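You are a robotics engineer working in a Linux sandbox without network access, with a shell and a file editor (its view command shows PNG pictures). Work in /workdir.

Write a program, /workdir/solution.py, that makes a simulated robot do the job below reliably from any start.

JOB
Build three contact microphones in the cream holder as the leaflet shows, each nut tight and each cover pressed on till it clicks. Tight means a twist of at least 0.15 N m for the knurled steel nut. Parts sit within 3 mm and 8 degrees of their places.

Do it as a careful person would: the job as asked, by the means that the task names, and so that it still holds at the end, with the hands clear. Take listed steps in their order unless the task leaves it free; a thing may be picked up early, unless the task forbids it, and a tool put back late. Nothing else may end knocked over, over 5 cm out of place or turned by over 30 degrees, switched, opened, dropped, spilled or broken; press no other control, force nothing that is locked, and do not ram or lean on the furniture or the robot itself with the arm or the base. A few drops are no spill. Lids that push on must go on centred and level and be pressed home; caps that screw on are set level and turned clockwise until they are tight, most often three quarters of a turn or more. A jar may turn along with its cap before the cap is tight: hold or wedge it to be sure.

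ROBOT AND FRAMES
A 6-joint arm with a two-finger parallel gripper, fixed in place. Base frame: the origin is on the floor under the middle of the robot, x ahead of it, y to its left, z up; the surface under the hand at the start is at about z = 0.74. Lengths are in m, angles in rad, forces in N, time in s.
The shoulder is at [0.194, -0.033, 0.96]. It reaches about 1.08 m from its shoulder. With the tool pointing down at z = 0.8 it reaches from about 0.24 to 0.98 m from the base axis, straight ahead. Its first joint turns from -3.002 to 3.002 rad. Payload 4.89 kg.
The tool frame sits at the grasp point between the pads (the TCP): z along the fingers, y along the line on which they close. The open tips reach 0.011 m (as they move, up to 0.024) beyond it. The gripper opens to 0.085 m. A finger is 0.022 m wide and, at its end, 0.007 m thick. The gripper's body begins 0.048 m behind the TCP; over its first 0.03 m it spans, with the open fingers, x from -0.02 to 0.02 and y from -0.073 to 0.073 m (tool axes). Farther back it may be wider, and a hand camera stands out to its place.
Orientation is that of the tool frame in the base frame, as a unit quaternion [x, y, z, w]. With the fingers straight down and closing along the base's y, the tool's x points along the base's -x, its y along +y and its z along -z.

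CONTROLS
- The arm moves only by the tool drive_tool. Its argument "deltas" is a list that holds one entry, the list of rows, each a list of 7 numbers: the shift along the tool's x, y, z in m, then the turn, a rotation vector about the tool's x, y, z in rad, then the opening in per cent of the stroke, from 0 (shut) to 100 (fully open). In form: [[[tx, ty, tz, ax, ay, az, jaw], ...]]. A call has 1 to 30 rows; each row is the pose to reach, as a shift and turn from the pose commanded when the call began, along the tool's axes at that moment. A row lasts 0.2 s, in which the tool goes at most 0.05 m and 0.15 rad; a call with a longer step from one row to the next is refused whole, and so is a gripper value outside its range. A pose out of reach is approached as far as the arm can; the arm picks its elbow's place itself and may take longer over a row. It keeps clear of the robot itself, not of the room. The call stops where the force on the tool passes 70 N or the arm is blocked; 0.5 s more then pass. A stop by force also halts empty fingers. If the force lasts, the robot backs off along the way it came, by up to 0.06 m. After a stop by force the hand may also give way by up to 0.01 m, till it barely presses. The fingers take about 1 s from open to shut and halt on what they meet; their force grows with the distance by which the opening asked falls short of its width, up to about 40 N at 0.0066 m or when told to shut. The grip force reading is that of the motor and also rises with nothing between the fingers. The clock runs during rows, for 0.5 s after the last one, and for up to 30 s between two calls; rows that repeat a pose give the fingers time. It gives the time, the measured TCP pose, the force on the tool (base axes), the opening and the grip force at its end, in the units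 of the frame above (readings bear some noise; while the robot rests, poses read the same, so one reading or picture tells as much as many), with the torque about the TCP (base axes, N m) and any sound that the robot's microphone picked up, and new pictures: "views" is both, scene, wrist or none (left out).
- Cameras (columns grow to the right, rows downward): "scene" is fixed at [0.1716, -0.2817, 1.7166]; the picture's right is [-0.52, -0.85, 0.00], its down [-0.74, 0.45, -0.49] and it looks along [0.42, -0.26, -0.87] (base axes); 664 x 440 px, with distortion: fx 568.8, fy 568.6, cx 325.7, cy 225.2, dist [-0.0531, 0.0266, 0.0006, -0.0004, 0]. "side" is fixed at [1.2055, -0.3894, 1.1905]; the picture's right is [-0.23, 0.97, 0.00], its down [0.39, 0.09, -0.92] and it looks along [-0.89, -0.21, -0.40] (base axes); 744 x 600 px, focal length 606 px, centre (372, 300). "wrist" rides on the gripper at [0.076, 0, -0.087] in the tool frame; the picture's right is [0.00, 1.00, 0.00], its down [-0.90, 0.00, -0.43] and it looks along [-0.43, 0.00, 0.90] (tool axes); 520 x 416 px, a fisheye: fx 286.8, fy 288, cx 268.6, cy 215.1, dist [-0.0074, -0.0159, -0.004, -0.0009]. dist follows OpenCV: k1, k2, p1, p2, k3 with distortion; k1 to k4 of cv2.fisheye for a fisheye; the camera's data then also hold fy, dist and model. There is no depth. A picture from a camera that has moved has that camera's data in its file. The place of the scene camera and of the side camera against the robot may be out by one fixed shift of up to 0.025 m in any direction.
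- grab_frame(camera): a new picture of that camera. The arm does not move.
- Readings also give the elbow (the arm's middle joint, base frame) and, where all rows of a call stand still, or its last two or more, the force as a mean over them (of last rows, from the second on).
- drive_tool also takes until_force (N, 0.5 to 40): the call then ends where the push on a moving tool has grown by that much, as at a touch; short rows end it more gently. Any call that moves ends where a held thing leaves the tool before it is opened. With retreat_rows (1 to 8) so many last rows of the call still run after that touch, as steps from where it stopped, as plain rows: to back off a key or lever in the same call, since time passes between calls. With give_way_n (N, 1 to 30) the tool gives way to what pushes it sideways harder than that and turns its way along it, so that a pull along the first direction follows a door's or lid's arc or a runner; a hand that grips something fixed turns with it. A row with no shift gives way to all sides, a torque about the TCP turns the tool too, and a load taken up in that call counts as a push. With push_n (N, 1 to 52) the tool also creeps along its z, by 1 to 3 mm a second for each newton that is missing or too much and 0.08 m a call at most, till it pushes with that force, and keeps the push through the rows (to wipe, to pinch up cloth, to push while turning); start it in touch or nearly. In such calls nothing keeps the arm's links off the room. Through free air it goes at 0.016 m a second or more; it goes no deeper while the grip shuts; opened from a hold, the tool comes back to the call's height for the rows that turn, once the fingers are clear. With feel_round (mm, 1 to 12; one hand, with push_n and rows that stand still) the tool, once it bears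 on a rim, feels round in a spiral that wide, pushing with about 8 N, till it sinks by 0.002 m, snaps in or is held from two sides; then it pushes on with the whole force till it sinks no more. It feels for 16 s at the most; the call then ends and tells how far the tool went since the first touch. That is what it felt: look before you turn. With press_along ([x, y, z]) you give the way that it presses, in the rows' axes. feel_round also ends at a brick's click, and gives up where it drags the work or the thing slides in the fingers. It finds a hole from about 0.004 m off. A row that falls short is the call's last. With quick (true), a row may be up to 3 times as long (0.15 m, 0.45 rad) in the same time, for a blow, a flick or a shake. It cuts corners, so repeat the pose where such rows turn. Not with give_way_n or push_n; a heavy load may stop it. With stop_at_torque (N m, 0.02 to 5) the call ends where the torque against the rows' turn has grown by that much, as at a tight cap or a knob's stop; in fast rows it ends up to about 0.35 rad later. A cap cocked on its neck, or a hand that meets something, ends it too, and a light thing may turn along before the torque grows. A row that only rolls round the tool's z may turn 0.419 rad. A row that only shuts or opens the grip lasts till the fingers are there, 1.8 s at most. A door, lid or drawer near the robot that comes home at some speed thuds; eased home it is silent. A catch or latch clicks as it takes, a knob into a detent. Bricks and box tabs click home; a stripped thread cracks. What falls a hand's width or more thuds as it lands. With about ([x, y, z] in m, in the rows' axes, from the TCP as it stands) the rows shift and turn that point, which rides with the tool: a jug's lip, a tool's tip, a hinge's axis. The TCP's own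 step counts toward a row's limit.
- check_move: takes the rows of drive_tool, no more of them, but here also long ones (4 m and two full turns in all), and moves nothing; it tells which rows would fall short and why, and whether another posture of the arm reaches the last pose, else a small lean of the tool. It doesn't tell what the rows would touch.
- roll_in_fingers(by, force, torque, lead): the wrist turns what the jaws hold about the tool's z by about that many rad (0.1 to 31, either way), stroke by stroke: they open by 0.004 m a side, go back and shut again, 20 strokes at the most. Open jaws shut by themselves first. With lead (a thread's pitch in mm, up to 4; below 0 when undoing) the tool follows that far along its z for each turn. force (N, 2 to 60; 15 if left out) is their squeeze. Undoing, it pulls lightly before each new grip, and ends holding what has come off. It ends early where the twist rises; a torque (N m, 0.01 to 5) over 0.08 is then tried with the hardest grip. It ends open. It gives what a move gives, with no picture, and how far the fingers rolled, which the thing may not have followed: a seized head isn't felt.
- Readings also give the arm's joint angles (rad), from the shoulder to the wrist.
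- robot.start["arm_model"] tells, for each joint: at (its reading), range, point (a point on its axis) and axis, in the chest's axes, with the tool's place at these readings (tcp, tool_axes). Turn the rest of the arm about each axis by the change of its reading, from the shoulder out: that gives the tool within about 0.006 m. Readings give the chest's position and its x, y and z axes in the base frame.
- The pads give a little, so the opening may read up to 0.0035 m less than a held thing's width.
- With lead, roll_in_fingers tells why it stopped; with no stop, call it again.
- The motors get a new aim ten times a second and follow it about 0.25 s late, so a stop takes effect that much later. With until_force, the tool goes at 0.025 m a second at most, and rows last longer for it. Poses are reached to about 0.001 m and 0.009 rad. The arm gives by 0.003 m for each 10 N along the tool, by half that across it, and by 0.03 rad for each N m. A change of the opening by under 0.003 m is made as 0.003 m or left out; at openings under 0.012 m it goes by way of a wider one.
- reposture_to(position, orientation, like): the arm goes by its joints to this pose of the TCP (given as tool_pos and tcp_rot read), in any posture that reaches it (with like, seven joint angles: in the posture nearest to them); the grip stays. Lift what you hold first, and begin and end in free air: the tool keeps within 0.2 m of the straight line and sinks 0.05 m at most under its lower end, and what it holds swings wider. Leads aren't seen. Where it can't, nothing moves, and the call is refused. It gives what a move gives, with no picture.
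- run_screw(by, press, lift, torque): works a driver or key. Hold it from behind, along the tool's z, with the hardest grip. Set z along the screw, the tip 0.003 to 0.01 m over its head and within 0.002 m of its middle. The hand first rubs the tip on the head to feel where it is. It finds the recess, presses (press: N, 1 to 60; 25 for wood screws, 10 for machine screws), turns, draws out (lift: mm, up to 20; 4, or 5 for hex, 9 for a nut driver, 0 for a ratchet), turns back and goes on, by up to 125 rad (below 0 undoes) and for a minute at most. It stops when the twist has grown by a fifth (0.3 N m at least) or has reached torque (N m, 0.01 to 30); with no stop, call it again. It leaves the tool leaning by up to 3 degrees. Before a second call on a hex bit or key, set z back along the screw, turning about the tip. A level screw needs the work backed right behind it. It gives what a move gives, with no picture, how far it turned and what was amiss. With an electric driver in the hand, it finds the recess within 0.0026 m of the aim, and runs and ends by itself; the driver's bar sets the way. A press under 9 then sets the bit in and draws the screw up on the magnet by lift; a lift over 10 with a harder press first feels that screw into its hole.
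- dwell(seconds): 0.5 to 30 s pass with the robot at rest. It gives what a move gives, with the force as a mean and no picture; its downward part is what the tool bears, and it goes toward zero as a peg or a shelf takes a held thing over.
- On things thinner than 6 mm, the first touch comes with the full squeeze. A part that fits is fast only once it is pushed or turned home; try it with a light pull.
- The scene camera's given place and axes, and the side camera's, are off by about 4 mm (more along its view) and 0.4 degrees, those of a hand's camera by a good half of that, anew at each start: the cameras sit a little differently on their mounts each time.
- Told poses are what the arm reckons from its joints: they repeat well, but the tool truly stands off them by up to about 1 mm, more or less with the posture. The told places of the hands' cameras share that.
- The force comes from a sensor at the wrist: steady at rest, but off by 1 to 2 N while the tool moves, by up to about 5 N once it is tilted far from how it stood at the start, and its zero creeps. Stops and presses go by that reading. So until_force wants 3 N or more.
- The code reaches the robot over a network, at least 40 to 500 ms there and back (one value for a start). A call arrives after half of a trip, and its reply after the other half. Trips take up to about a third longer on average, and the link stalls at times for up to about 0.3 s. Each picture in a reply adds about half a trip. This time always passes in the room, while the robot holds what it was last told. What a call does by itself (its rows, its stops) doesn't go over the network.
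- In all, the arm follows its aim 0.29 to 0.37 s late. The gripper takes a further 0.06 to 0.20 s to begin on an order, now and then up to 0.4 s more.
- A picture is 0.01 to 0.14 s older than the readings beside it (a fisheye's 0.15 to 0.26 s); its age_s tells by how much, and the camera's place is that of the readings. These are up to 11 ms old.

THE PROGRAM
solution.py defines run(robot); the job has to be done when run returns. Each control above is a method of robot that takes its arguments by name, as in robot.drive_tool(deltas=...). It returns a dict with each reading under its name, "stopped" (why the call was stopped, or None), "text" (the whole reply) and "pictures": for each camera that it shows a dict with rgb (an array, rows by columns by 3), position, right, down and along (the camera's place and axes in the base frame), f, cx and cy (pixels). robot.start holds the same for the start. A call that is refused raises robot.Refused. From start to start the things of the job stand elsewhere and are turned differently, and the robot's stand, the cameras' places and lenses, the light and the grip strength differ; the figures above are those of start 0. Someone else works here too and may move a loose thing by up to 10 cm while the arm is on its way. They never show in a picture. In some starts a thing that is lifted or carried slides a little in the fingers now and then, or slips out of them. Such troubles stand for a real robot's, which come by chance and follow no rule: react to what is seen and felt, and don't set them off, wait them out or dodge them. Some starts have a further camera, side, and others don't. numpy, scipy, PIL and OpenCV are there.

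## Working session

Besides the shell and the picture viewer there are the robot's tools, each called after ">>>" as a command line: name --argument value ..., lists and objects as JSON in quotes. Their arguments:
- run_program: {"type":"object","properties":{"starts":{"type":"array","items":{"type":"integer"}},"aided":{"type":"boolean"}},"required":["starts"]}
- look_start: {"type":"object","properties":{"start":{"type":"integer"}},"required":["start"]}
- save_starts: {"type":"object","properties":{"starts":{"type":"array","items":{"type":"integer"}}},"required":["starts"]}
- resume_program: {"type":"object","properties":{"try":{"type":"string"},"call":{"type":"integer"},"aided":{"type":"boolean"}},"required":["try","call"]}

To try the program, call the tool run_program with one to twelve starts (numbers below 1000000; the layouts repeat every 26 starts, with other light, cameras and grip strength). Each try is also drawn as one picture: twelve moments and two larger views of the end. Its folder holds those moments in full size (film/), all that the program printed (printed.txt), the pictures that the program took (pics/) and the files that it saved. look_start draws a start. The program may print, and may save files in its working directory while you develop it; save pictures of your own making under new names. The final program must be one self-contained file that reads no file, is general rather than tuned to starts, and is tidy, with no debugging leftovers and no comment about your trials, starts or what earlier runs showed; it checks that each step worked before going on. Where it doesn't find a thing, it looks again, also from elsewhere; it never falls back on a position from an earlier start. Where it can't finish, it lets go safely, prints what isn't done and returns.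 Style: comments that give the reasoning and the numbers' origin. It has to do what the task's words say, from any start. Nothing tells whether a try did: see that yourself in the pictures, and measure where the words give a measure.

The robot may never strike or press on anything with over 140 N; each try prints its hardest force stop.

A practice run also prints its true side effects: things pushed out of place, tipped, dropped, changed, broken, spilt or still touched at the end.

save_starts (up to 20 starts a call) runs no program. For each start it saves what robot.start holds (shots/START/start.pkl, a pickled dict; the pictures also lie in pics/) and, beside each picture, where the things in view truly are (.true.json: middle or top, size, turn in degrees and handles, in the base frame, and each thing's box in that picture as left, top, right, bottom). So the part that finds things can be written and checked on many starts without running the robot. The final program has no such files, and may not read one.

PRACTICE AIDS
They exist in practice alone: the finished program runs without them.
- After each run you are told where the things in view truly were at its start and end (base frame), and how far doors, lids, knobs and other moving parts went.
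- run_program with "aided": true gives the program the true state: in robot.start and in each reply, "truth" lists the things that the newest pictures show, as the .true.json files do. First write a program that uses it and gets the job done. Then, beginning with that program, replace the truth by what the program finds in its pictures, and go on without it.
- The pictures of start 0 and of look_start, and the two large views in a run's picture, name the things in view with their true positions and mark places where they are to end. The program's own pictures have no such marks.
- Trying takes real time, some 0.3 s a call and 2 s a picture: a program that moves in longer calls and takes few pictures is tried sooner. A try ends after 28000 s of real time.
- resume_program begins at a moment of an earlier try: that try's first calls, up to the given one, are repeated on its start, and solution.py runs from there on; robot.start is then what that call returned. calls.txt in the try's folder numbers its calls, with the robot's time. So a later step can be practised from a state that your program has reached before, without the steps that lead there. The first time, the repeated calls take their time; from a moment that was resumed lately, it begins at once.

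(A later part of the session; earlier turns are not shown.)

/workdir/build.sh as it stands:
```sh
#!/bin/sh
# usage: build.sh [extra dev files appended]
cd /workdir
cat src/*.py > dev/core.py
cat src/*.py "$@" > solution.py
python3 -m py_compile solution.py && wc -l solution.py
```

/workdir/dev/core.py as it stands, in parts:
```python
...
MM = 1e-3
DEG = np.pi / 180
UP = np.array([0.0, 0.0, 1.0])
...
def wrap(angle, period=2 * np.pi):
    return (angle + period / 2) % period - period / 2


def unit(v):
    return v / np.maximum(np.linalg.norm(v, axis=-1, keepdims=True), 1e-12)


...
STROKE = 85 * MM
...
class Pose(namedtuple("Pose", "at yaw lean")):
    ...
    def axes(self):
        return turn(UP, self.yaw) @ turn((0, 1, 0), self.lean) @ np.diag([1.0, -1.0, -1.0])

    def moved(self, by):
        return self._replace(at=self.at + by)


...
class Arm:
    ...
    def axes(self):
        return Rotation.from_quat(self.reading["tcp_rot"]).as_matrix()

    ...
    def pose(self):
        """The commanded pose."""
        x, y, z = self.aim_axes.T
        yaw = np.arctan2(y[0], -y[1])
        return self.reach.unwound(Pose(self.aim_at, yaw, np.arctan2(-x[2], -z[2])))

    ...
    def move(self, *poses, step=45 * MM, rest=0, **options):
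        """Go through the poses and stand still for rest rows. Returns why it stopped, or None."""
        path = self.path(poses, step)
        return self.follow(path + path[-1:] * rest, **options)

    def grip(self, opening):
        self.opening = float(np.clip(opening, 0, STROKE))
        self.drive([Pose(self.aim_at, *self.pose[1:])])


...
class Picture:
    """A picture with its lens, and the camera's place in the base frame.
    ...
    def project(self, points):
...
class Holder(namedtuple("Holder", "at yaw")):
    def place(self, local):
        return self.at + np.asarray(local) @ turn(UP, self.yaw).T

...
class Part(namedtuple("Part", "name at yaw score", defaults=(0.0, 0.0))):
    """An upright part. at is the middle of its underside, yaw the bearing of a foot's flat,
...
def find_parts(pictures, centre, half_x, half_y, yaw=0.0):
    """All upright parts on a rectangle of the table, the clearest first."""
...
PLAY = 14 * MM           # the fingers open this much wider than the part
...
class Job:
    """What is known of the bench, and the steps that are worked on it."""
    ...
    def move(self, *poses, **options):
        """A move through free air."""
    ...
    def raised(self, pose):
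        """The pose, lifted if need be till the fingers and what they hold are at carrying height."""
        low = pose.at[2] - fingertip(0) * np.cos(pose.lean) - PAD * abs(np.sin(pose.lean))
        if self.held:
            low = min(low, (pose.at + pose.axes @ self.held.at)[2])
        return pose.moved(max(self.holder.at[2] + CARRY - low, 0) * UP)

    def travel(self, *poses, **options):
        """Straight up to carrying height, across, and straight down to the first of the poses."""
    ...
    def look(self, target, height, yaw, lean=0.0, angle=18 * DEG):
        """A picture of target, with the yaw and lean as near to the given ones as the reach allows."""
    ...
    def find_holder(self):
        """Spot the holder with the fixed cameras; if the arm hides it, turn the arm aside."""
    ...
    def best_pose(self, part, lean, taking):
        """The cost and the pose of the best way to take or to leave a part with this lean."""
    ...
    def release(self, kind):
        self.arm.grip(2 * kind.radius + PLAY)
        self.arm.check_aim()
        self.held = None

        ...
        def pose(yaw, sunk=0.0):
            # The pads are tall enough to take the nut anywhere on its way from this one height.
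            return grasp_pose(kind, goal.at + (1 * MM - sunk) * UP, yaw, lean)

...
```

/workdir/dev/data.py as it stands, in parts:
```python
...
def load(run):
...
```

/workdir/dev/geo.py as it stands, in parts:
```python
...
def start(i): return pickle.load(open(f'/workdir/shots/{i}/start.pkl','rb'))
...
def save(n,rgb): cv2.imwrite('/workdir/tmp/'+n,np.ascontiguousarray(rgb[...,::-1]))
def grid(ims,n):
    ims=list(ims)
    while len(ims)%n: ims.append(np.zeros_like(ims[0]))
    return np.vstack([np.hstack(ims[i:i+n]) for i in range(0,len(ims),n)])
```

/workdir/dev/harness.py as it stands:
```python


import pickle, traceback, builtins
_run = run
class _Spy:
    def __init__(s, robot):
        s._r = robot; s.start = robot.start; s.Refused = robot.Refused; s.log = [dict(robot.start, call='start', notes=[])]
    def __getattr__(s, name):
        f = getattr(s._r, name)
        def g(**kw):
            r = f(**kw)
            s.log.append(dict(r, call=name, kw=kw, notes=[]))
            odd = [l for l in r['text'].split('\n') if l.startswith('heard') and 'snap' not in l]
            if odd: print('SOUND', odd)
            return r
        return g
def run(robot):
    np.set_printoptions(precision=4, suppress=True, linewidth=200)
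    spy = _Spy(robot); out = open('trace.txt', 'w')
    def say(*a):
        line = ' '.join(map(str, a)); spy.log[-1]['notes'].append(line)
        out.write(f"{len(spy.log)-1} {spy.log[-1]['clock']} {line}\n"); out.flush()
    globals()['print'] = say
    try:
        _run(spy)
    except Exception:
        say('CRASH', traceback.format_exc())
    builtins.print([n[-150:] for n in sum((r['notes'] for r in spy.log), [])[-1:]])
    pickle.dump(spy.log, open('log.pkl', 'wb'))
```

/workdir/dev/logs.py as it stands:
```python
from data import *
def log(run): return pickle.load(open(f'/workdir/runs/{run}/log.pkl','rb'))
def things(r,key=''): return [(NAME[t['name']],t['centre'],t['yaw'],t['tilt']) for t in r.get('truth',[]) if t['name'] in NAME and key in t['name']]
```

```bash
cd /workdir; for n in 16 18 19; do echo == $n; grep -v '^ \|^Trace' runs/012_start$n/trace.txt | tail -$([ $n = 16 ] && echo 16 || echo 26) | cut -c1-230; done
```

```text
== 16
399 970.7  look 0.98 [-0.2  0.4  0. ] []
402 977.2  grip 0.0331 [0.1, -0.5, 0.1] [ 0.3 -0.4  0.1]
403 980.0  held 0.69 [ 0.52  0.25 -0.  ] 0.0
403 980.0  foot 0.46 [0.54 0.27 0.  ]
405 987.0  lower [0. 0. 0.] 4 True 0.1 [0.2 0.5 1.1] [0.1 0.2] 0.0331
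406 988.8  press [-0.4  0.8  5.2] [ 0.2  0.1 -0. ] False
407 990.6  press [0.7 1.4 9.9] [ 0.1  0.1 -0.1] False
408 992.4  press [-0.9  4.2 15.2] [ 0.3  0.  -0.2] False
409 994.2  press [ 0.2  4.1 20.5] [ 0.1  0.  -0.4] False
410 996.0  press [ 0.   1.5 22.1] [ 0.4 -0.1 -1.5] False
411 997.8  press [-0.4  1.6 23. ] [ 0.3 -0.3 -4.7] False
412 999.6  press [ 0.7  0.2 22.6] [ 0.2  0.  -7.1] False
413 1001.4  press [-0.3  0.5 22.3] [  0.8  -0.2 -10.4] False
414 1003.2 CRASH Traceback (most recent call last):
<run_path>.Trouble: a cover did not click

== 18
136 373.8  look 1.0 [0. 0. 0.] []
139 380.8  grip 0.0244 [0.0, -1.2, 0.6] [ 0.3 -0.8 -0.3]
140 382.6  slipped 0.0 [ 0.528  -0.6566  0.852 ]
146 401.5 parts 6 []
146 401.5 plan nut 4.1 (array([ 0.583, -0.608,  0.764]), 90, 0) 435
147 409.5  look 1.0 [-0.  -0.1  0. ] []
150 416.2  grip 0.0248 [0.1, -0.7, 1.1] [-0.1 -0.3  0.4]
151 419.7  held 0.71 [0.12 0.24 0.  ] 0.0
151 419.7  foot 0.49 [0.34 0.08 0.  ]
153 424.0  lower [0. 0. 0.] 4 False -3.5 [0.1 0.1 0.7] [ 0.2 -0.1] 0.0248
153 424.0  stroke 0 270 -60
158 434.7  turn 0.92 0.0248 20.4 [0.0, -0.2, 0.7] [0.12, 0.0, 0.0] None
163 447.4  turn 1.83 0.0236 19.2 [-0.4, -0.6, 0.7] [0.09, -0.05, -0.01] None
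168 459.9  turn 2.75 0.0236 19.2 [0.1, -0.8, 0.6] [0.11, 0.0, 0.0] None
173 472.2  turn 3.67 0.0236 19.7 [0.1, -0.8, 0.6] [0.1, 0.0, 0.0] None
178 484.4  turn 4.58 0.0236 19.3 [-0.3, -0.5, 3.2] [0.12, 0.01, 0.01] None
183 496.4  turn 5.5 0.0236 19.4 [0.1, -0.8, 0.7] [0.11, 0.02, -0.01] None
188 508.2  turn 6.42 0.0236 19.3 [0.1, -0.8, 0.9] [0.12, 0.03, -0.01] None
193 520.3  turn 7.33 0.0236 19.3 [-0.2, -0.9, 0.8] [0.14, -0.01, -0.01] None
198 532.6  turn 8.25 0.0236 19.2 [-0.3, -1.2, 0.6] [0.16, -0.02, 0.01] None
203 544.8  turn 9.17 0.0236 19.5 [-0.1, -0.6, 0.6] [0.1, -0.02, 0.0] None
208 556.5  turn 10.08 0.0236 19.5 [-0.4, -0.6, 0.5] [0.11, -0.05, -0.01] None
213 568.6  turn 11.0 0.0236 19.1 [0.1, -0.9, 0.8] [0.14, 0.02, 0.0] None
213 568.6 CRASH Traceback (most recent call last):
<run_path>.Trouble: the nut in the blue pocket did not come tight

== 19
14 54.5 holder Holder(at=array([ 0.3569, -0.7507,  0.74  ]), yaw=np.float64(-0.002101818594450965)) [-0.0002 -0.0008  0.0012 -0.0004  0.0013  0.0014] 0.9126984126984127
14 54.5 parts 15 [('foot', [0.417, -0.506], 0.59)]
14 54.5 plan foot 2.7 (array([ 0.556, -0.598,  0.771]), 97, 0) 30
15 61.9  look 0.67 [0.2 0.3 0. ] []
18 69.1  grip 0.032 [-0.5, 0.2, 0.0] [-0.1 -0.   0.2]
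19 73.2  held 0.57 [ 0.89 -0.1  -0.  ] -0.8
21 77.7  lower [0. 0. 0.] 4 True 3.2 [ 0.6  0.1 -0.3] [0.5 0.3] 0.032
22 80.0  lower [0. 0. 0.] 8 True 0.0 [0.1 0.2 2. ] [0.4 0.4] 0.032
24 84.0  check 0.39 [-0.02 -0.22  0.  ] 0.5
24 84.0 CRASH Traceback (most recent call last):
<run_path>.Trouble: the foot is not seen in the blue pocket
```

```bash
cd /workdir && grep -v '^ \|^Trace' runs/012_start20/trace.txt | tail -22 | cut -c1-230; grep -n 'SOUND\|slipped\|lost\|blocked\|fetch' runs/012_*/trace.txt | cut -c1-200; grep -c parts runs/012_*/trace.txt
```

```text
181 450.7  turn 0.93 0.0245 19.1 [-0.5, -0.7, -1.2] [0.16, 0.03, 0.0] None
186 462.1  turn 1.86 0.024 18.4 [-1.2, 0.5, -1.1] [0.16, 0.14, -0.01] None
191 473.3  turn 2.79 0.0248 18.7 [0.0, -0.3, -0.7] [0.01, 0.1, 0.0] None
196 485.4  turn 3.72 0.0248 20.0 [-0.6, -0.9, -0.8] [0.14, -0.03, 0.01] None
201 497.6  turn 4.65 0.024 18.4 [-1.0, 0.2, 1.5] [0.06, 0.02, 0.02] None
206 508.9  turn 5.58 0.024 17.2 [0.6, -0.3, -0.8] [0.32, 0.1, 0.01] None
211 519.0  turn 6.08 0.024 18.7 [0.5, -0.4, -0.6] [0.07, 0.14, 0.04] stopped in row 10: the torque grew by the amount a
218 528.4  twist [-0.01  0.14  0.31]
220 532.0  check 0.87 [0.27 0.31 0.  ] 0.0
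220 532.0 plan nut inf None None
226 550.3 parts 3 []
226 550.3 plan nut inf None None
232 568.8 parts 3 []
232 568.8 plan nut inf None None
238 587.2 parts 3 []
238 587.2 plan nut inf None None
244 605.8 parts 3 []
244 605.8 plan nut inf None None
250 624.4 parts 3 []
250 624.4 CRASH Traceback (most recent call last):
<run_path>.Trouble: no nut could be found and taken

runs/012_start10/trace.txt:3:14 52.9 fetch foot (array([ 0.719, -0.809,  0.773]), 318, -40)
runs/012_start10/trace.txt:87:141 342.8  slipped 0.0 [ 0.5489 -0.5965  0.8519]
runs/012_start14/trace.txt:57:94 257.6  slipped 0.0 [ 0.3965 -0.4904  0.8524]
runs/012_start17/trace.txt:3:14 54.2 fetch foot (array([ 0.709, -0.767,  0.774]), 117, 25)
runs/012_start18/trace.txt:77:120 322.3  slipped 0.0 [ 0.5348 -0.5531  0.8525]
runs/012_start18/trace.txt:89:140 382.6  slipped 0.0 [ 0.528  -0.6566  0.852 ]
runs/012_start20/trace.txt:87:163 401.9  slipped 0.0 [ 0.3872 -0.6954  0.8554]
runs/012_start3/trace.txt:3:14 51.6 fetch black weight (array([ 0.607, -0.858,  0.767]), 105, 35)
runs/012_start10/trace.txt:2
runs/012_start14/trace.txt:2
runs/012_start15/trace.txt:5
runs/012_start16/trace.txt:1
runs/012_start17/trace.txt:2
runs/012_start18/trace.txt:3
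runs/012_start19/trace.txt:1
runs/012_start20/trace.txt:7
runs/012_start21/trace.txt:1
runs/012_start22/trace.txt:1
runs/012_start3/trace.txt:2
runs/012_start7/trace.txt:1
```

```bash
cd /workdir && cat > dev/ev.py <<'E'
# show truth changes of loose things over a run
import sys
from logs import *
def events(run,lo=0,hi=9999):
    L=log(run); known={}
    for i,r in enumerate(L[:hi]):
        for n,c,y,t in things(r):
            key=(n,tuple(c))
            if key not in known:
                known[key]=1
                if i>lo and (abs(t)>3 or (c[2]<.77)):
                    print('  ',i,r['clock'],n,c,y,t)
if __name__=='__main__':
    for a in sys.argv[1:]:
        print(a); events(a,14)
E
./py dev/ev.py 012_start10 012_start14 012_start15 012_start17 012_start18 012_start20 012_start3 012_start7 012_start16 012_start21 012_start22; for n in 10 14 18 20; do grep -B4 -A3 slipped runs/012_start$n/trace.txt | cut -c1-150; echo; done; grep -B5 -A1 'parts' runs/012_start15/trace.txt | cut -c1-200
```

```text
012_start10
   19 69.3 foot [0.726, -0.816, 0.764] 46.0 0
   21 76.2 foot [0.658, -0.566, 0.764] 119.0 0
   45 133.8 foot [0.737, -0.611, 0.764] -58.0 0
   69 177.7 foot [0.674, -0.583, 0.764] -60.0 0
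   116 280.7 piezo washer [0.674, -0.583, 0.758] -103.0 2
   117 283.3 piezo washer [0.674, -0.583, 0.744] -103.0 2
   131 317.6 piezo washer [0.338, -0.838, 0.744] 28.0 0
   151 374.9 black weight [0.556, -0.538, 0.745] 179.0 180
   152 378.4 black weight [0.431, -0.819, 0.84] -151.0 180
   153 380.5 black weight [0.435, -0.802, 0.806] -151.0 180
   154 383.9 black weight [0.436, -0.802, 0.785] -151.0 180
   160 397.8 purple weight [0.66, -0.681, 0.745] -174.0 0
   169 419.6 brass weight [0.388, -0.725, 0.745] 44.0 0
   178 442.0 nut [0.475, -0.681, 0.745] -53.0 0
   181 448.9 black weight [0.435, -0.802, 0.785] -151.0 179
   186 460.3 black weight [0.436, -0.801, 0.785] -154.0 180
   187 461.7 black weight [0.435, -0.801, 0.785] -154.0 180
   229 556.1 nut [0.547, -0.7, 0.745] -18.0 0
   324 812.5 nut [0.598, -0.722, 0.745] -171.0 0
   481 1166.2 blue cover [0.509, -0.557, 0.759] -137.0 0
012_start14
   42 117.8 foot [0.573, -0.466, 0.764] 60.0 0
   84 230.3 piezo washer [0.404, -0.516, 0.744] -7.0 0
   104 291.0 piezo washer [0.386, -0.447, 0.744] 162.0 180
   105 294.7 piezo washer [0.489, -0.718, 0.84] -167.0 180
   106 297.1 piezo washer [0.479, -0.701, 0.806] -167.0 180
   107 301.8 piezo washer [0.48, -0.701, 0.776] -167.0 180
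   113 317.6 black weight [0.226, -0.583, 0.745] -149.0 0
   131 366.3 brass weight [0.308, -0.461, 0.745] -111.0 0
   134 376.1 piezo washer [0.479, -0.701, 0.776] -168.0 180
   140 391.5 nut [0.602, -0.532, 0.745] -153.0 0
   199 529.5 nut [0.517, -0.51, 0.745] -55.0 0
   250 651.9 nut [0.374, -0.616, 0.745] -96.0 0
   257 666.8 piezo washer [0.48, -0.7, 0.776] -168.0 180
   301 774.7 blue cover [0.215, -0.529, 0.759] -89.0 0
   316 812.8 yellow cover [0.309, -0.594, 0.759] 141.0 0
012_start15
   18 67.2 foot [0.356, -0.605, 0.764] 149.0 0
   25 84.1 red cover [0.371, -0.575, 0.759] 90.0 0
   55 166.0 piezo washer [0.541, -0.603, 0.744] 154.0 0
   73 214.5 piezo washer [0.591, -0.53, 0.744] 52.0 0
   130 396.5 nut [0.29, -0.647, 0.745] -108.0 0
   189 525.6 nut [0.364, -0.514, 0.745] -39.0 0
   240 643.5 nut [0.206, -0.466, 0.745] -112.0 0
012_start17
   21 77.8 foot [0.524, -0.516, 0.764] 0.0 0
   26 91.0 foot [0.383, -0.565, 0.764] -161.0 0
   33 108.9 foot [0.618, -0.621, 0.764] 119.0 0
   34 112.0 foot [0.613, -0.594, 0.764] 117.0 0
   64 194.3 piezo washer [0.473, -0.655, 0.744] -110.0 0
   91 267.5 black weight [0.734, -0.517, 0.745] 153.0 0
   120 346.1 nut [0.52, -0.603, 0.745] 122.0 0
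   178 474.9 nut [0.684, -0.597, 0.745] 174.0 0
   235 602.0 nut [0.57, -0.57, 0.745] -168.0 0
   341 855.1 blue cover [0.337, -0.713, 0.759] -158.0 0
012_start18
   18 69.3 foot [0.562, -0.563, 0.764] 158.0 0
   27 92.0 foot [0.322, -0.58, 0.764] 46.0 0
   59 158.8 foot [0.276, -0.571, 0.772] 120.0 6
   60 160.8 foot [0.276, -0.572, 0.766] 120.0 5
   61 162.3 foot [0.277, -0.571, 0.764] 120.0 0
   83 222.4 piezo washer [0.425, -0.591, 0.744] -4.0 0
   101 271.9 black weight [0.33, -0.526, 0.745] 163.0 0
   119 320.4 brass weight [0.539, -0.49, 0.745] 158.0 0
   120 322.3 brass weight [0.54, -0.492, 0.745] 160.0 0
   139 380.8 nut [0.588, -0.633, 0.745] 90.0 0
   140 382.6 nut [0.584, -0.608, 0.744] -64.0 180
   150 416.2 nut [0.584, -0.608, 0.745] -64.0 180
   151 419.7 nut [0.38, -0.719, 0.84] -80.0 180
   152 421.9 nut [0.385, -0.701, 0.807] -80.0 180
   153 424.0 nut [0.385, -0.701, 0.797] -80.0 180
   154 425.6 nut [0.385, -0.701, 0.794] -77.0 180
   157 430.8 nut [0.385, -0.701, 0.795] -77.0 180
   163 447.4 nut [0.386, -0.701, 0.794] -24.0 180
   167 455.9 nut [0.386, -0.701, 0.795] -24.0 180
012_start20
   18 66.1 foot [0.566, -0.607, 0.764] -122.0 0
   38 114.5 foot [0.505, -0.724, 0.764] -76.0 0
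   48 139.0 piezo washer [0.42, -0.597, 0.744] -150.0 0
   67 188.3 piezo washer [0.18, -0.542, 0.744] -38.0 0
   77 215.9 black weight [0.233, -0.539, 0.745] -56.0 0
   86 238.1 purple weight [0.503, -0.636, 0.745] -64.0 0
   95 259.4 brass weight [0.4, -0.693, 0.745] -127.0 0
   104 281.1 nut [0.334, -0.615, 0.745] -137.0 0
   162 400.2 nut [0.407, -0.643, 0.745] 80.0 0
   163 401.9 nut [0.422, -0.643, 0.752] 111.0 87
   164 405.1 nut [0.422, -0.642, 0.752] 112.0 90
   173 432.6 nut [0.507, -0.482, 0.745] -116.0 0
012_start3
   16 60.3 black weight [0.56, -0.884, 0.745] 143.0 0
   17 63.3 black weight [0.541, -0.891, 0.745] 143.0 0
   41 117.4 foot [0.427, -0.708, 0.764] -89.0 0
   59 161.7 piezo washer [0.377, -0.709, 0.744] -179.0 0
   68 184.2 piezo washer [0.417, -0.587, 0.744] 87.0 0
   95 261.4 purple weight [0.595, -0.527, 0.745] -92.0 0
   106 292.5 brass weight [0.632, -0.726, 0.745] -9.0 0
   115 314.3 nut [0.506, -0.647, 0.745] 34.0 0
   175 437.1 nut [0.323, -0.722, 0.745] 64.0 0
   273 684.7 nut [0.294, -0.547, 0.745] 47.0 0
   412 995.1 yellow cover [0.464, -0.539, 0.759] -90.0 0
   428 1035.1 red cover [0.531, -0.576, 0.759] -138.0 0
012_start7
   18 70.0 foot [0.583, -0.716, 0.764] -174.0 0
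   45 141.1 piezo washer [0.579, -0.642, 0.744] -99.0 0
   54 167.1 piezo washer [0.306, -0.596, 0.744] -66.0 0
   63 193.6 piezo washer [0.6, -0.582, 0.744] -69.0 0
   81 243.6 purple weight [0.47, -0.736, 0.745] 114.0 0
   99 290.0 nut [0.432, -0.647, 0.745] -54.0 0
   149 412.4 nut [0.417, -0.705, 0.745] 131.0 0
   201 538.8 nut [0.363, -0.56, 0.745] -35.0 0
   306 822.5 blue cover [0.441, -0.585, 0.759] -57.0 0
012_start16
   42 109.5 foot [0.607, -0.582, 0.765] 0.0 3
   43 110.9 foot [0.607, -0.581, 0.764] 0.0 0
   47 121.6 foot [0.593, -0.667, 0.764] 0.0 0
   71 162.7 foot [0.275, -0.567, 0.764] -60.0 0
   77 177.4 foot [0.607, -0.582, 0.764] 1.0 0
   101 219.8 foot [0.621, -0.613, 0.765] -60.0 3
   102 221.2 foot [0.622, -0.613, 0.764] -60.0 0
   106 230.4 foot [0.621, -0.613, 0.764] -60.0 0
   146 328.8 piezo washer [0.408, -0.696, 0.744] -33.0 0
   155 352.1 piezo washer [0.374, -0.531, 0.744] 127.0 0
   195 464.8 nut [0.428, -0.58, 0.745] -86.0 0
   247 581.1 nut [0.68, -0.538, 0.745] -68.0 0
   298 695.6 nut [0.264, -0.79, 0.745] 83.0 0
   402 977.2 blue cover [0.314, -0.725, 0.759] -125.0 0
012_start21
   57 168.0 piezo washer [0.699, -0.598, 0.744] -168.0 0
   93 264.8 brass weight [0.371, -0.692, 0.745] -85.0 0
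   102 288.8 nut [0.412, -0.573, 0.745] -178.0 0
   160 417.7 nut [0.546, -0.557, 0.745] -114.0 0
   221 555.6 nut [0.655, -0.53, 0.745] -74.0 0
012_start22
   18 66.2 foot [0.456, -0.688, 0.764] 161.0 0
   28 89.8 foot [0.639, -0.612, 0.764] -160.0 0
   40 117.1 foot [0.57, -0.792, 0.764] 53.0 0
   50 141.2 piezo washer [0.519, -0.7, 0.744] 89.0 0
   59 165.0 piezo washer [0.401, -0.685, 0.744] -122.0 0
   95 259.7 brass weight [0.251, -0.738, 0.745] -108.0 0
   104 283.0 nut [0.332, -0.654, 0.745] -27.0 0
   155 394.6 nut [0.371, -0.554, 0.745] 11.0 0
   207 510.7 nut [0.242, -0.791, 0.745] -1.0 0
   272 657.3 yellow cover [0.529, -0.567, 0.759] 25.0 0
136 330.8  check 0.74 [ 0.3  -0.58  0.  ] 0.0
136 330.8 plan black weight 3.3 (array([ 0.579, -0.538,  0.765]), 105, 0) 435
137 334.4  look 0.89 [ 0.1 -0.2  0. ] []
140 341.1  grip 0.0229 [-0.1, -0.2, 0.2] [ 0.1 -0.5 -0.5]
141 342.8  slipped 0.0 [ 0.5489 -0.5965  0.8519]
147 361.6 parts 9 []
147 361.6 plan black weight 3.4 (array([ 0.556, -0.538,  0.765]), 405, 0) 435
148 368.1  look 0.75 [-0.3 -0.   0. ] []

89 244.8  check 0.84 [ 0.56 -0.19  0.  ] 0.0
89 244.8 plan piezo washer 4.0 (array([ 0.378, -0.447,  0.765]), 90, 0) 120
90 248.7  look 1.0 [0.3 0.2 0. ] []
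93 255.9  grip 0.022 [-0.3, 0.3, 0.3] [0.1 0.2 0.2]
94 257.6  slipped 0.0 [ 0.3965 -0.4904  0.8524]
100 276.7 parts 10 []
100 276.7 plan piezo washer 4.1 (array([ 0.385, -0.447,  0.765]), 90, 0) 120
101 283.7  look 1.0 [0.4 0.3 0. ] []

115 309.6  check 0.76 [-0.48  0.34  0.  ] 0.0
115 309.6 plan brass weight 5.0 (array([ 0.538, -0.49 ,  0.764]), 135, 0) 90
116 313.5  look 1.0 [-0.   0.1  0. ] []
119 320.4  grip 0.0228 [-0.2, -0.3, 0.9] [0.4 0.  0.3]
120 322.3  slipped 0.0 [ 0.5348 -0.5531  0.8525]
126 341.9 parts 7 []
126 341.9 plan brass weight 4.6 (array([ 0.539, -0.492,  0.764]), 150, 0) 90
127 348.5  look 1.0 [-0.2 -0.1  0. ] []
--
135 369.0  check 0.67 [-0.07  0.08  0.  ] 0.0
135 369.0 plan nut 4.8 (array([ 0.586, -0.632,  0.764]), 405, 0) 435
136 373.8  look 1.0 [0. 0. 0.] []
139 380.8  grip 0.0244 [0.0, -1.2, 0.6] [ 0.3 -0.8 -0.3]
140 382.6  slipped 0.0 [ 0.528  -0.6566  0.852 ]
146 401.5 parts 6 []
146 401.5 plan nut 4.1 (array([ 0.583, -0.608,  0.764]), 90, 0) 435
147 409.5  look 1.0 [-0.  -0.1  0. ] []

158 390.0  check 0.87 [-0.81 -0.08  0.  ] 0.0
158 390.0 plan nut 3.5 (array([ 0.407, -0.643,  0.765]), 90, 0) 90
159 393.8  look 1.0 [ 0.3 -0.2  0. ] []
162 400.2  grip 0.0248 [0.1, -0.3, -0.3] [ 0.1 -0.3  0.5]
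163 401.9  slipped 0.0 [ 0.3872 -0.6954  0.8554]
169 419.1 parts 4 []
169 419.1 plan nut 5.8 (array([ 0.507, -0.482,  0.765]), 90, 0) 90
170 426.2  look 1.0 [0.1 0.3 0. ] []

14 53.4 holder Holder(at=array([ 0.4074, -0.7518,  0.7405]), yaw=np.float64(-0.000157123292198059)) [-0.0007 -0.0036 -0.002   0.001  -0.0006  0.002 ] 0.7837301587301587
14 53.4 parts 15 []
14 53.4 plan foot 4.8 (array([ 0.356, -0.607,  0.772]), 60, 0) 90
--
21 74.7  lower [0. 0. 0.] 4 True 3.2 [ 0.1  0.8 -0.5] [0.2 0.1] 0.032
22 76.3  lower [0. 0. 0.] 8 False 0.1 [-1.4  3.2  6.9] [0.3 0.1] 0.032
24 80.5  check 0.68 [ 0.06 -0.16  0.  ] 1.4
24 80.5 plan foot 5.4 (array([ 0.438, -0.572,  0.772]), 100, 0) 90
25 84.1  look 0.77 [-0.   0.3  0. ] [Part(name='red cover', at=array([ 0.3713, -0.5759,  0.7405]), yaw=np.float64(0.0), score=np.float64(0.9615384615384616))]
31 102.4 parts 13 []
31 102.4 plan foot 5.5 (array([ 0.438, -0.572,  0.772]), 100, 0) 90
--
92 267.2  foot 0.57 [-0.21  0.18  0.  ]
94 273.0  lower [0. 0. 0.] 4 True 0.2 [0.7 1.1 0.2] [0.1 0.1] 0.0228
96 276.6  check 0.71 [-0.3  -0.03  0.  ] 0.0
96 276.6 plan brass weight 7.8 (array([ 0.212, -0.524,  0.766]), 360, 0) 90
97 281.7  look 1.0 [-0.3  0.1  0. ] [Part(name='nut', at=array([ 0.2058, -0.4671,  0.7405]), yaw=np.float64(0.0), score=np.float64(1.0))]
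103 301.8 parts 6 []
103 301.8 plan brass weight 7.9 (array([ 0.213, -0.524,  0.766]), 360, 0) 90
104 309.5  look 1.0 [-0.4  0.3  0. ] [Part(name='nut', at=array([ 0.206 , -0.467 ,  0.7405]), yaw=np.float64(0.0), score=np.float64(1.0))]
110 329.2 parts 6 []
110 329.2 plan brass weight 7.8 (array([ 0.212, -0.525,  0.766]), 360, 0) 90
111 336.9  look 0.98 [-0.6  0.6  0. ] [Part(name='nut', at=array([ 0.2057, -0.4668,  0.7405]), yaw=np.float64(0.0), score=np.float64(1.0))]
117 356.8 parts 7 []
117 356.8 plan brass weight 7.8 (array([ 0.212, -0.524,  0.766]), 360, 0) 90
```

```bash
cd /workdir && cat > dev/inhand.py <<'E'
import sys
from logs import *
# in-hand pose of the held part from truth at each call
for run in sys.argv[1:]:
    L=log(run); print(run); last=None
    for i,r in enumerate(L):
        if i<14 or not (0.02<r['grip_width']<0.034) or r['grasp_force']<10: last=None; continue
        at=np.array(r['tool_pos']); R=Rotation.from_quat(r['tcp_rot']).as_matrix()
        T=[t for t in things(r) if np.linalg.norm(np.array(t[1])-at)<.045]
        if not T: continue
        t=min(T,key=lambda t:np.linalg.norm(np.array(t[1])-at-R[:,2]*.015))
        q=R.T@(np.array(t[1])-at)*1e3
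        if last is not None and last[0]==t[0] and (np.linalg.norm(q-last[1])>1.8 or 2.5<t[3]<177) and t[0]!='nut' or (t[0]=='nut' and 2.5<t[3]<177): print('  ',i,t[0],last and last[1].round(1),q.round(1),t[3],[n[:60] for n in r['notes']])
        last=t[0],q
E
./py dev/inhand.py $(ls runs | grep 012_) | cut -c1-220; grep -h ' held' runs/012_*/trace.txt | awk '{print $4}' | sort -n | head -30 | tr '\n' ' '
```

```text
012_start10
   46 foot [ 0.  -0.2  9.4] [-0.4  0.2 11.7] 2 [' held 0.57 [ 1.29  0.6  -0.35] 1.1']
   94 piezo washer [-0.3 -0.5 23.7] [ 0.1 -0.4 25.9] 0 [' held 0.66 [ 1.95  0.27 -0.34] 0.0', ' foot 0.65 [-0.04 -0.55  0.  ]']
012_start14
   20 foot [-0.1  0.4  7.3] [-0.   0.1  9.5] 0 []
   317 yellow cover [-0.5  0.3 16.1] [ 0.2 -0.2 14. ] 0 [' held 0.56 [-0.53  0.26 -0.  ] 0.0', ' foot 0.35 [-0.45  0.62  0.  ]']
   339 red cover [-1.   0.1 16.4] [ 0.2 -0.4 15. ] 0 [' press [ 0.6  3.9 21.8] [-0.1  0.3 -3.3] True']
012_start15
012_start16
   20 foot [-0.2  0.6  7.4] [ 0.2  0.6 11.7] 0 []
   41 foot [-0.1  0.4 12.3] [-0.4 -1.3 13.9] 3 []
   42 foot [-0.4 -1.3 13.9] [-0.8 -1.  14.2] 3 []
   48 foot [-0.5  0.1  7.2] [-0.3  0.1 10.1] 0 [' held 0.52 [ 1.5   0.15 -0.  ] 2.8']
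   79 foot [-0.4  0.7  6.6] [-1.2  0.6  9.6] 0 []
   85 foot [-0.5  0.3  9.5] [-0.2  0.6 13.1] 0 []
   86 foot [-0.2  0.6 13.1] [-0.6 -1.  14.2] 3 [' lower [-0.9  0.5  0. ] 4 True 8.0 [-0.1 -0.8  0. ] [ 1.1 -0']
   87 foot [-0.6 -1.  14.2] [-0.6 -1.  14.2] 3 [' lower [-0.9  0.5  0. ] 8 True 8.0 [-0.3 -0.7  0.4] [ 1.1 -0']
   88 foot [-0.6 -1.  14.2] [-0.  -1.4 14.3] 3 []
   89 foot [-0.  -1.4 14.3] [-0.2 -1.2 14.3] 3 [' lower [-0.9 -0.5  0. ] 4 True 8.1 [ 0.1 -0.7  1. ] [1.3 0.3']
   90 foot [-0.2 -1.2 14.3] [-0.3 -1.1 14.3] 3 [' lower [-0.9 -0.5  0. ] 8 True 8.1 [-0.2 -0.5  2. ] [1.2 0.4']
   91 foot [-0.3 -1.1 14.3] [-0.2 -1.1 14.6] 3 []
   92 foot [-0.2 -1.1 14.6] [-0.  -1.3 14.3] 3 [' lower [-0. -1.  0.] 4 True 8.1 [0.9 0.4 2.1] [0.5 0.6] 0.03']
   93 foot [-0.  -1.3 14.3] [-0.  -1.3 14.3] 3 [' lower [-0. -1.  0.] 8 True 8.1 [0.9 1.  2.8] [0.5 0.6] 0.03']
   94 foot [-0.  -1.3 14.3] [-1.  -1.2 14.5] 3 []
   95 foot [-1.  -1.2 14.5] [-0.2 -1.4 14.2] 3 [' lower [ 0.9 -0.5  0. ] 4 True 8.0 [ 0.9 -4.5  1.1] [-0.2  0']
   96 foot [-0.2 -1.4 14.2] [-0.2 -1.4 14.1] 3 [' lower [ 0.9 -0.5  0. ] 8 True 7.9 [ 0.5 -4.   0.6] [-0.1  0']
   97 foot [-0.2 -1.4 14.1] [-0.1 -1.3 14.7] 3 []
   98 foot [-0.1 -1.3 14.7] [-0.4 -1.4 14.2] 3 [' lower [0.9 0.5 0. ] 4 True 8.0 [ 0.7 -1.   1.7] [-0.2 -0.5]']
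   99 foot [-0.4 -1.4 14.2] [-0.5 -1.4 14.2] 3 [' lower [0.9 0.5 0. ] 8 True 8.0 [ 0.3 -1.3  2. ] [-0.2 -0.4]']
   100 foot [-0.5 -1.4 14.2] [-0.1 -1.5 14.4] 3 []
   101 foot [-0.1 -1.5 14.4] [-1.  -1.  14.2] 3 []
   413 piezo washer [ 0.4  0.1 19.4] [ 0.5 -0.5 16.1] 0 [' press [-0.3  0.5 22.3] [  0.8  -0.2 -10.4] False']
012_start17
   292 nut [ 1.1 -0.2 19.8] [ 0.9  0.1 20.3] 3 []
   299 nut [ 1.1 -0.2 20. ] [ 0.8  0.2 20.1] 3 []
012_start18
   38 foot [-1.2  1.   6.5] [-1.1  1.1  9.6] 0 []
   59 foot [-1.6  0.9  9.3] [-1.1  0.3 13.3] 6 []
   60 foot [-1.1  0.3 13.3] [-1.5  0.7 13.1] 5 []
012_start19
012_start20
012_start21
   265 nut [-1.5 -0.3 19.6] [-2.2  0.1 20.3] 3 [' turn 2.89 0.0244 16.8 [0.7, 0.5, 1.2] [0.04, 0.04, 0.03] No']
   290 nut [-1.3 -0.9 21.7] [-2.   0.2 22.2] 3 [' turn 4.69 0.0248 18.1 [0.9, 1.3, 1.3] [-0.04, 0.16, 0.02] N']
012_start22
012_start3
012_start7
0.52 0.54 0.56 0.56 0.57 0.57 0.57 0.58 0.58 0.6 0.61 0.63 0.63 0.65 0.65 0.66 0.66 0.66 0.66 0.67 0.67 0.67 0.68 0.68 0.68 0.69 0.69 0.69 0.69 0.7 
```

```bash
cd /workdir && cat > dev/flipview.py <<'E'
from logs import *
ims=[]
def crop(r,c,s=6,w=26):
    P=Picture(r['pictures']['wrist']); u,v=P.project(np.array(c)).round().astype(int)
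    im=np.uint8(P.rgb[v-w:v+w,u-w:u+w]); return cv2.resize(im,None,fx=s,fy=s,interpolation=cv2.INTER_CUBIC)
rows=[[],[]]
for run,a,b,key in (('012_start10',137,148,'black'),('012_start14',90,101,'washer'),('012_start18',136,147,'nut'),('012_start20',159,170,'nut')):
    L=log(run)
    for k,i in enumerate((a,b)):
        r=L[i]; at=np.array(r['tool_pos'])
        T=things(r,key); 
        if run=='012_start20' and k: 
            for i in range(164,170):
                r=L[i]; T=[t for t in things(r,key) if t[3]>80]
                if T and i==165: break
        t=min(T,key=lambda t:np.hypot(*(np.array(t[1])-at)[:2])); print(run,i,t)
        rows[k].append(crop(r,t[1]))
save('flip.png',grid(rows[0]+rows[1],4))
E
./py dev/flipview.py
```

```text
012_start10 137 ('black weight', [0.579, -0.539, 0.745], -64.0, 0)Traceback (most recent call last):
  File "/workdir/dev/flipview.py", line 16, in <module>
    t=min(T,key=lambda t:np.hypot(*(np.array(t[1])-at)[:2])); print(run,i,t)
ValueError: min() iterable argument is empty
```

```bash
cd /workdir && cat > dev/flipview.py <<'E'
from logs import *
def crop(r,c,s=6,w=26):
    P=Picture(r['pictures']['wrist']); u,v=P.project(np.array(c)).round().astype(int)
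    im=np.uint8(np.pad(P.rgb,((w,w),(w,w),(0,0)))[v:v+2*w,u:u+2*w]); return cv2.resize(im,None,fx=s,fy=s,interpolation=cv2.INTER_CUBIC)
rows=[[],[]]
for run,a,b,c0,c1 in (('012_start10',137,148,[.579,-.539,.745],[.556,-.538,.745]),('012_start14',90,101,[.378,-.447,.744],[.386,-.447,.744]),('012_start18',136,147,[.587,-.633,.744],[.584,-.608,.744]),('012_start20',159,165,[.407,-.643,.744],[.422,-.642,.752])):
    L=log(run)
    rows[0].append(crop(L[a],c0)); rows[1].append(crop(L[b],c1))
save('flip.png',grid(rows[0]+rows[1],4))
L=log('012_start18'); print(L[140]['text']); print(L[140]['kw']['deltas'][0][:6]); print([t for t in L[140]['truth'] if 'nut' in t['name']])
E
./py dev/flipview.py
```

```text
clock: 382.6
tool_pos: [0.528, -0.6566, 0.852]
tcp_rot: [0.895, 0.446, 0.001, 0.002]
force: [-0.2, -0.6, 0.6]
wrist_torque: [0.12, 0.0, 0.0]
grip_width: 0.0
grasp_force: 34.2
joint angles: [-1.119, 0.88, 0.0, 1.049, 1.932, 1.569, 1.098]
elbow: [0.2088, -0.291, 1.2312]
joints allow a turn about the tool's z of: [1.92, -4.014]
chest position: [-0.0002, -0.0003, 0.9601]
chest axes: [[1.0, -0.0001, 0.0001], [0.0001, 1.0, 0.0], [-0.0001, 0.0, 1.0]]
stopped in row 5: the held thing left the tool; the commanded pose is now the measured one
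[[0.0, 0.0, -0.042356393630105016, 0.0, 0.0, 0.0, 0.0], [0.0, 0.0, -0.08471278726020992, 0.0, 0.0, 0.0, 0.0], [0.0, 0.0, -0.08471278726020992, 0.0, 0.0, 0.0, 0.0], [-0.04153861488307064, -0.01703241814677282, -0.08689247425998925, 0.0, 0.0, -0.10471975511965999, 0.0], [-0.0830772297661412, -0.03406483629354556, -0.08907216125976858, 0.0, 0.0, -0.20943951023931998, 0.0], [-0.12461584464921178, -0.05109725444031834, -0.0912518482595478, 0.0, 0.0, -0.3141592653589799, 0.0]]
[{'name': 'knurled steel nut', 'centre': [0.24, -0.64, 0.744], 'size': [0.025, 0.024, 0.009], 'yaw': -53.0, 'tilt': 0, 'foot_top_z': [0.74, 0.749]}, {'name': 'knurled steel nut', 'centre': [0.584, -0.608, 0.744], 'size': [0.025, 0.024, 0.009], 'yaw': -64.0, 'tilt': 180, 'foot_top_z': [0.74, 0.749]}, {'name': 'knurled steel nut', 'centre': [0.481, -0.604, 0.744], 'size': [0.025, 0.024, 0.009], 'yaw': -152.0, 'tilt': 0, 'foot_top_z': [0.74, 0.749]}]
```

View /workdir/tmp/flip.png

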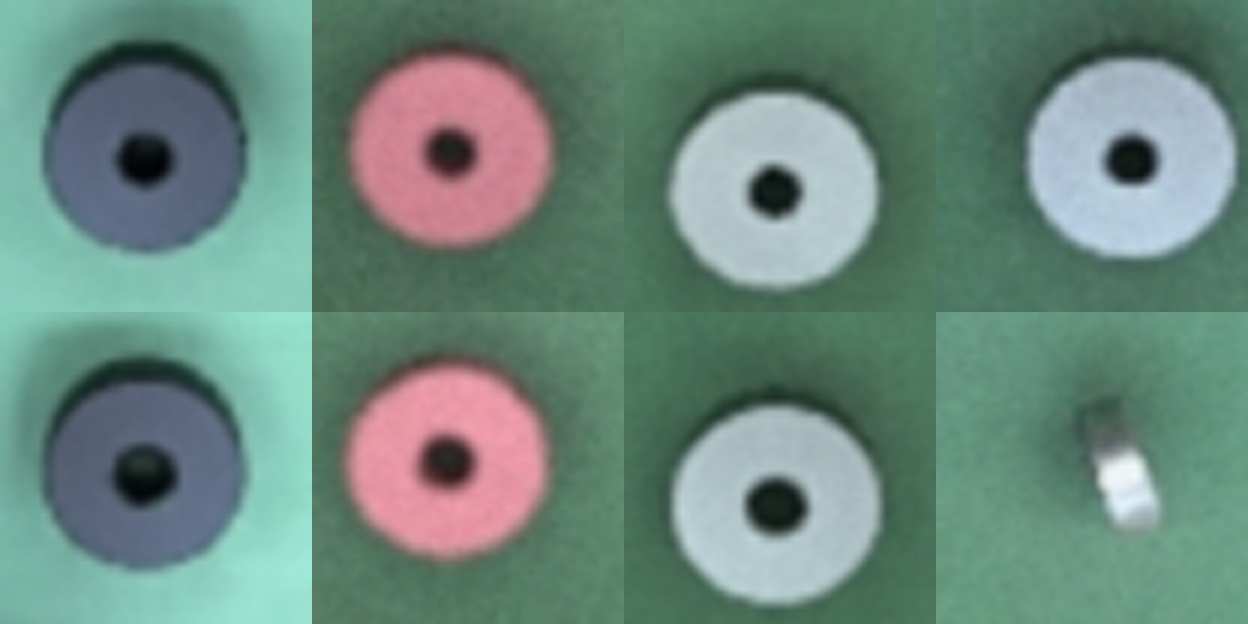

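```bash
cd /workdir
cat > dev/stress.py <<'E'

NAME={'microphone foot':'foot','pink piezo washer':'piezo washer','knurled steel nut':'nut','red microphone cover':'red cover','blue microphone cover':'blue cover','yellow microphone cover':'yellow cover','black weight':'black weight','purple weight':'purple weight','brass weight':'brass weight'}
LIGHT=True
def run(robot):
    job=Job(robot); arm=job.arm; job.find_holder(); job.holder=Holder(job.holder.at*(1,1,0)+.74*UP,0.0)
    def T(): return [(NAME[t['name']],np.array(t['centre']),t['yaw'],t['tilt']) for t in arm.reading['truth'] if t['name'] in NAME]
    known=[(NAME[t['name']],np.array(t['centre']),t['yaw'],t['tilt']) for t in robot.start['truth'] if t['name'] in NAME]
    known=list({tuple(k[1]):k for k in known}.values())
    job.loose=[Part(n,c*(1,1,0)+.74*UP,y*DEG+FOOTYAW) for n,c,y,t in known]
    rng=np.random.default_rng(1); out=[]
    order=sorted(job.loose,key=lambda p:rng.random()+(p.kind.shape=='ring')*.3)
    for part in order*2:
        if not any(part is p for p in job.loose): continue
        kind=part.kind; c,pose=job.best_pose(part,0.0,True)
        if not pose: continue
        arm.opening=2*kind.radius+PLAY
        job.travel(pose.moved(30*MM*UP),pose,rest=1,step=.03)
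        arm.grip(2*kind.radius-2*MM if LIGHT else 0)
        job.held=part._replace(at=arm.axes.T@(part.at-arm.at)); f=arm.reading['grasp_force']
        try:
            up=job.raised(pose); away=up.moved(unit((job.holder.at-up.at)*(1,1,0))*.12)
            job.travel(away); job.travel(pose.moved(10*MM*UP),rest=2,views='wrist')
            t=min(T(),key=lambda t:np.linalg.norm(t[1]-arm.at)); q=arm.axes.T@(t[1]-arm.at)-job.held.at
            print(part.name,f,(q*1e3).round(1),t[3]); 
            arm.move(pose.moved(-1*MM*UP),step=3*MM,until_force=4); job.release(kind)
        except Slipped:
            job.held=None; at=arm.at; arm.opening=STROKE
            job.look(part.at,.2,job.front)
            t=[t for t in T() if t[0]==part.name and all(np.hypot(*(t[1]-p.at)[:2])>.01 for p in job.loose if p is not part)]
            print('SLIP',part.name,((at-pose.at)*1e3).round(0),[(((x[1]-part.at)*1e3).round(0),x[3]) for x in t],round(pose.yaw/DEG))
            job.loose=[p for p in job.loose if p is not part]+[Part(part.name,x[1]*(1,1,0)+.74*UP) for x in t]
    job.travel(job.raised(arm.pose))
FOOTYAW=30*DEG
E
./py -c "
from logs import *
h,pics,T,s0=load('/workdir/runs/010_start6')
P=find_parts([p for t,p in pics if t.startswith('survey')],h.place((0,.11,0)),.36,.28)
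for p in P:
    if p.name=='foot': print(p.at,wrap(p.yaw,60*DEG)/DEG)
print([(t[1],wrap(t[2],60)) for t in T if t[0]=='foot'])
"
```

```text
[ 0.6238 -0.5713  0.74  ] -27.44291700991959
[ 0.6451 -0.4763  0.74  ] -25.90094983976592
[ 0.532  -0.4678  0.74  ] -2.653231986441385
[(array([ 0.624, -0.571,  0.764]), -27.0), (array([ 0.645, -0.476,  0.764]), -26.0), (array([ 0.532, -0.468,  0.764]), -3.0)]
```

```bash
cd /workdir && sed -i 's/^FOOTYAW=.*/FOOTYAW=0/' dev/stress.py && ./build.sh dev/stress.py dev/harness.py
```

```text
1241 solution.py
```

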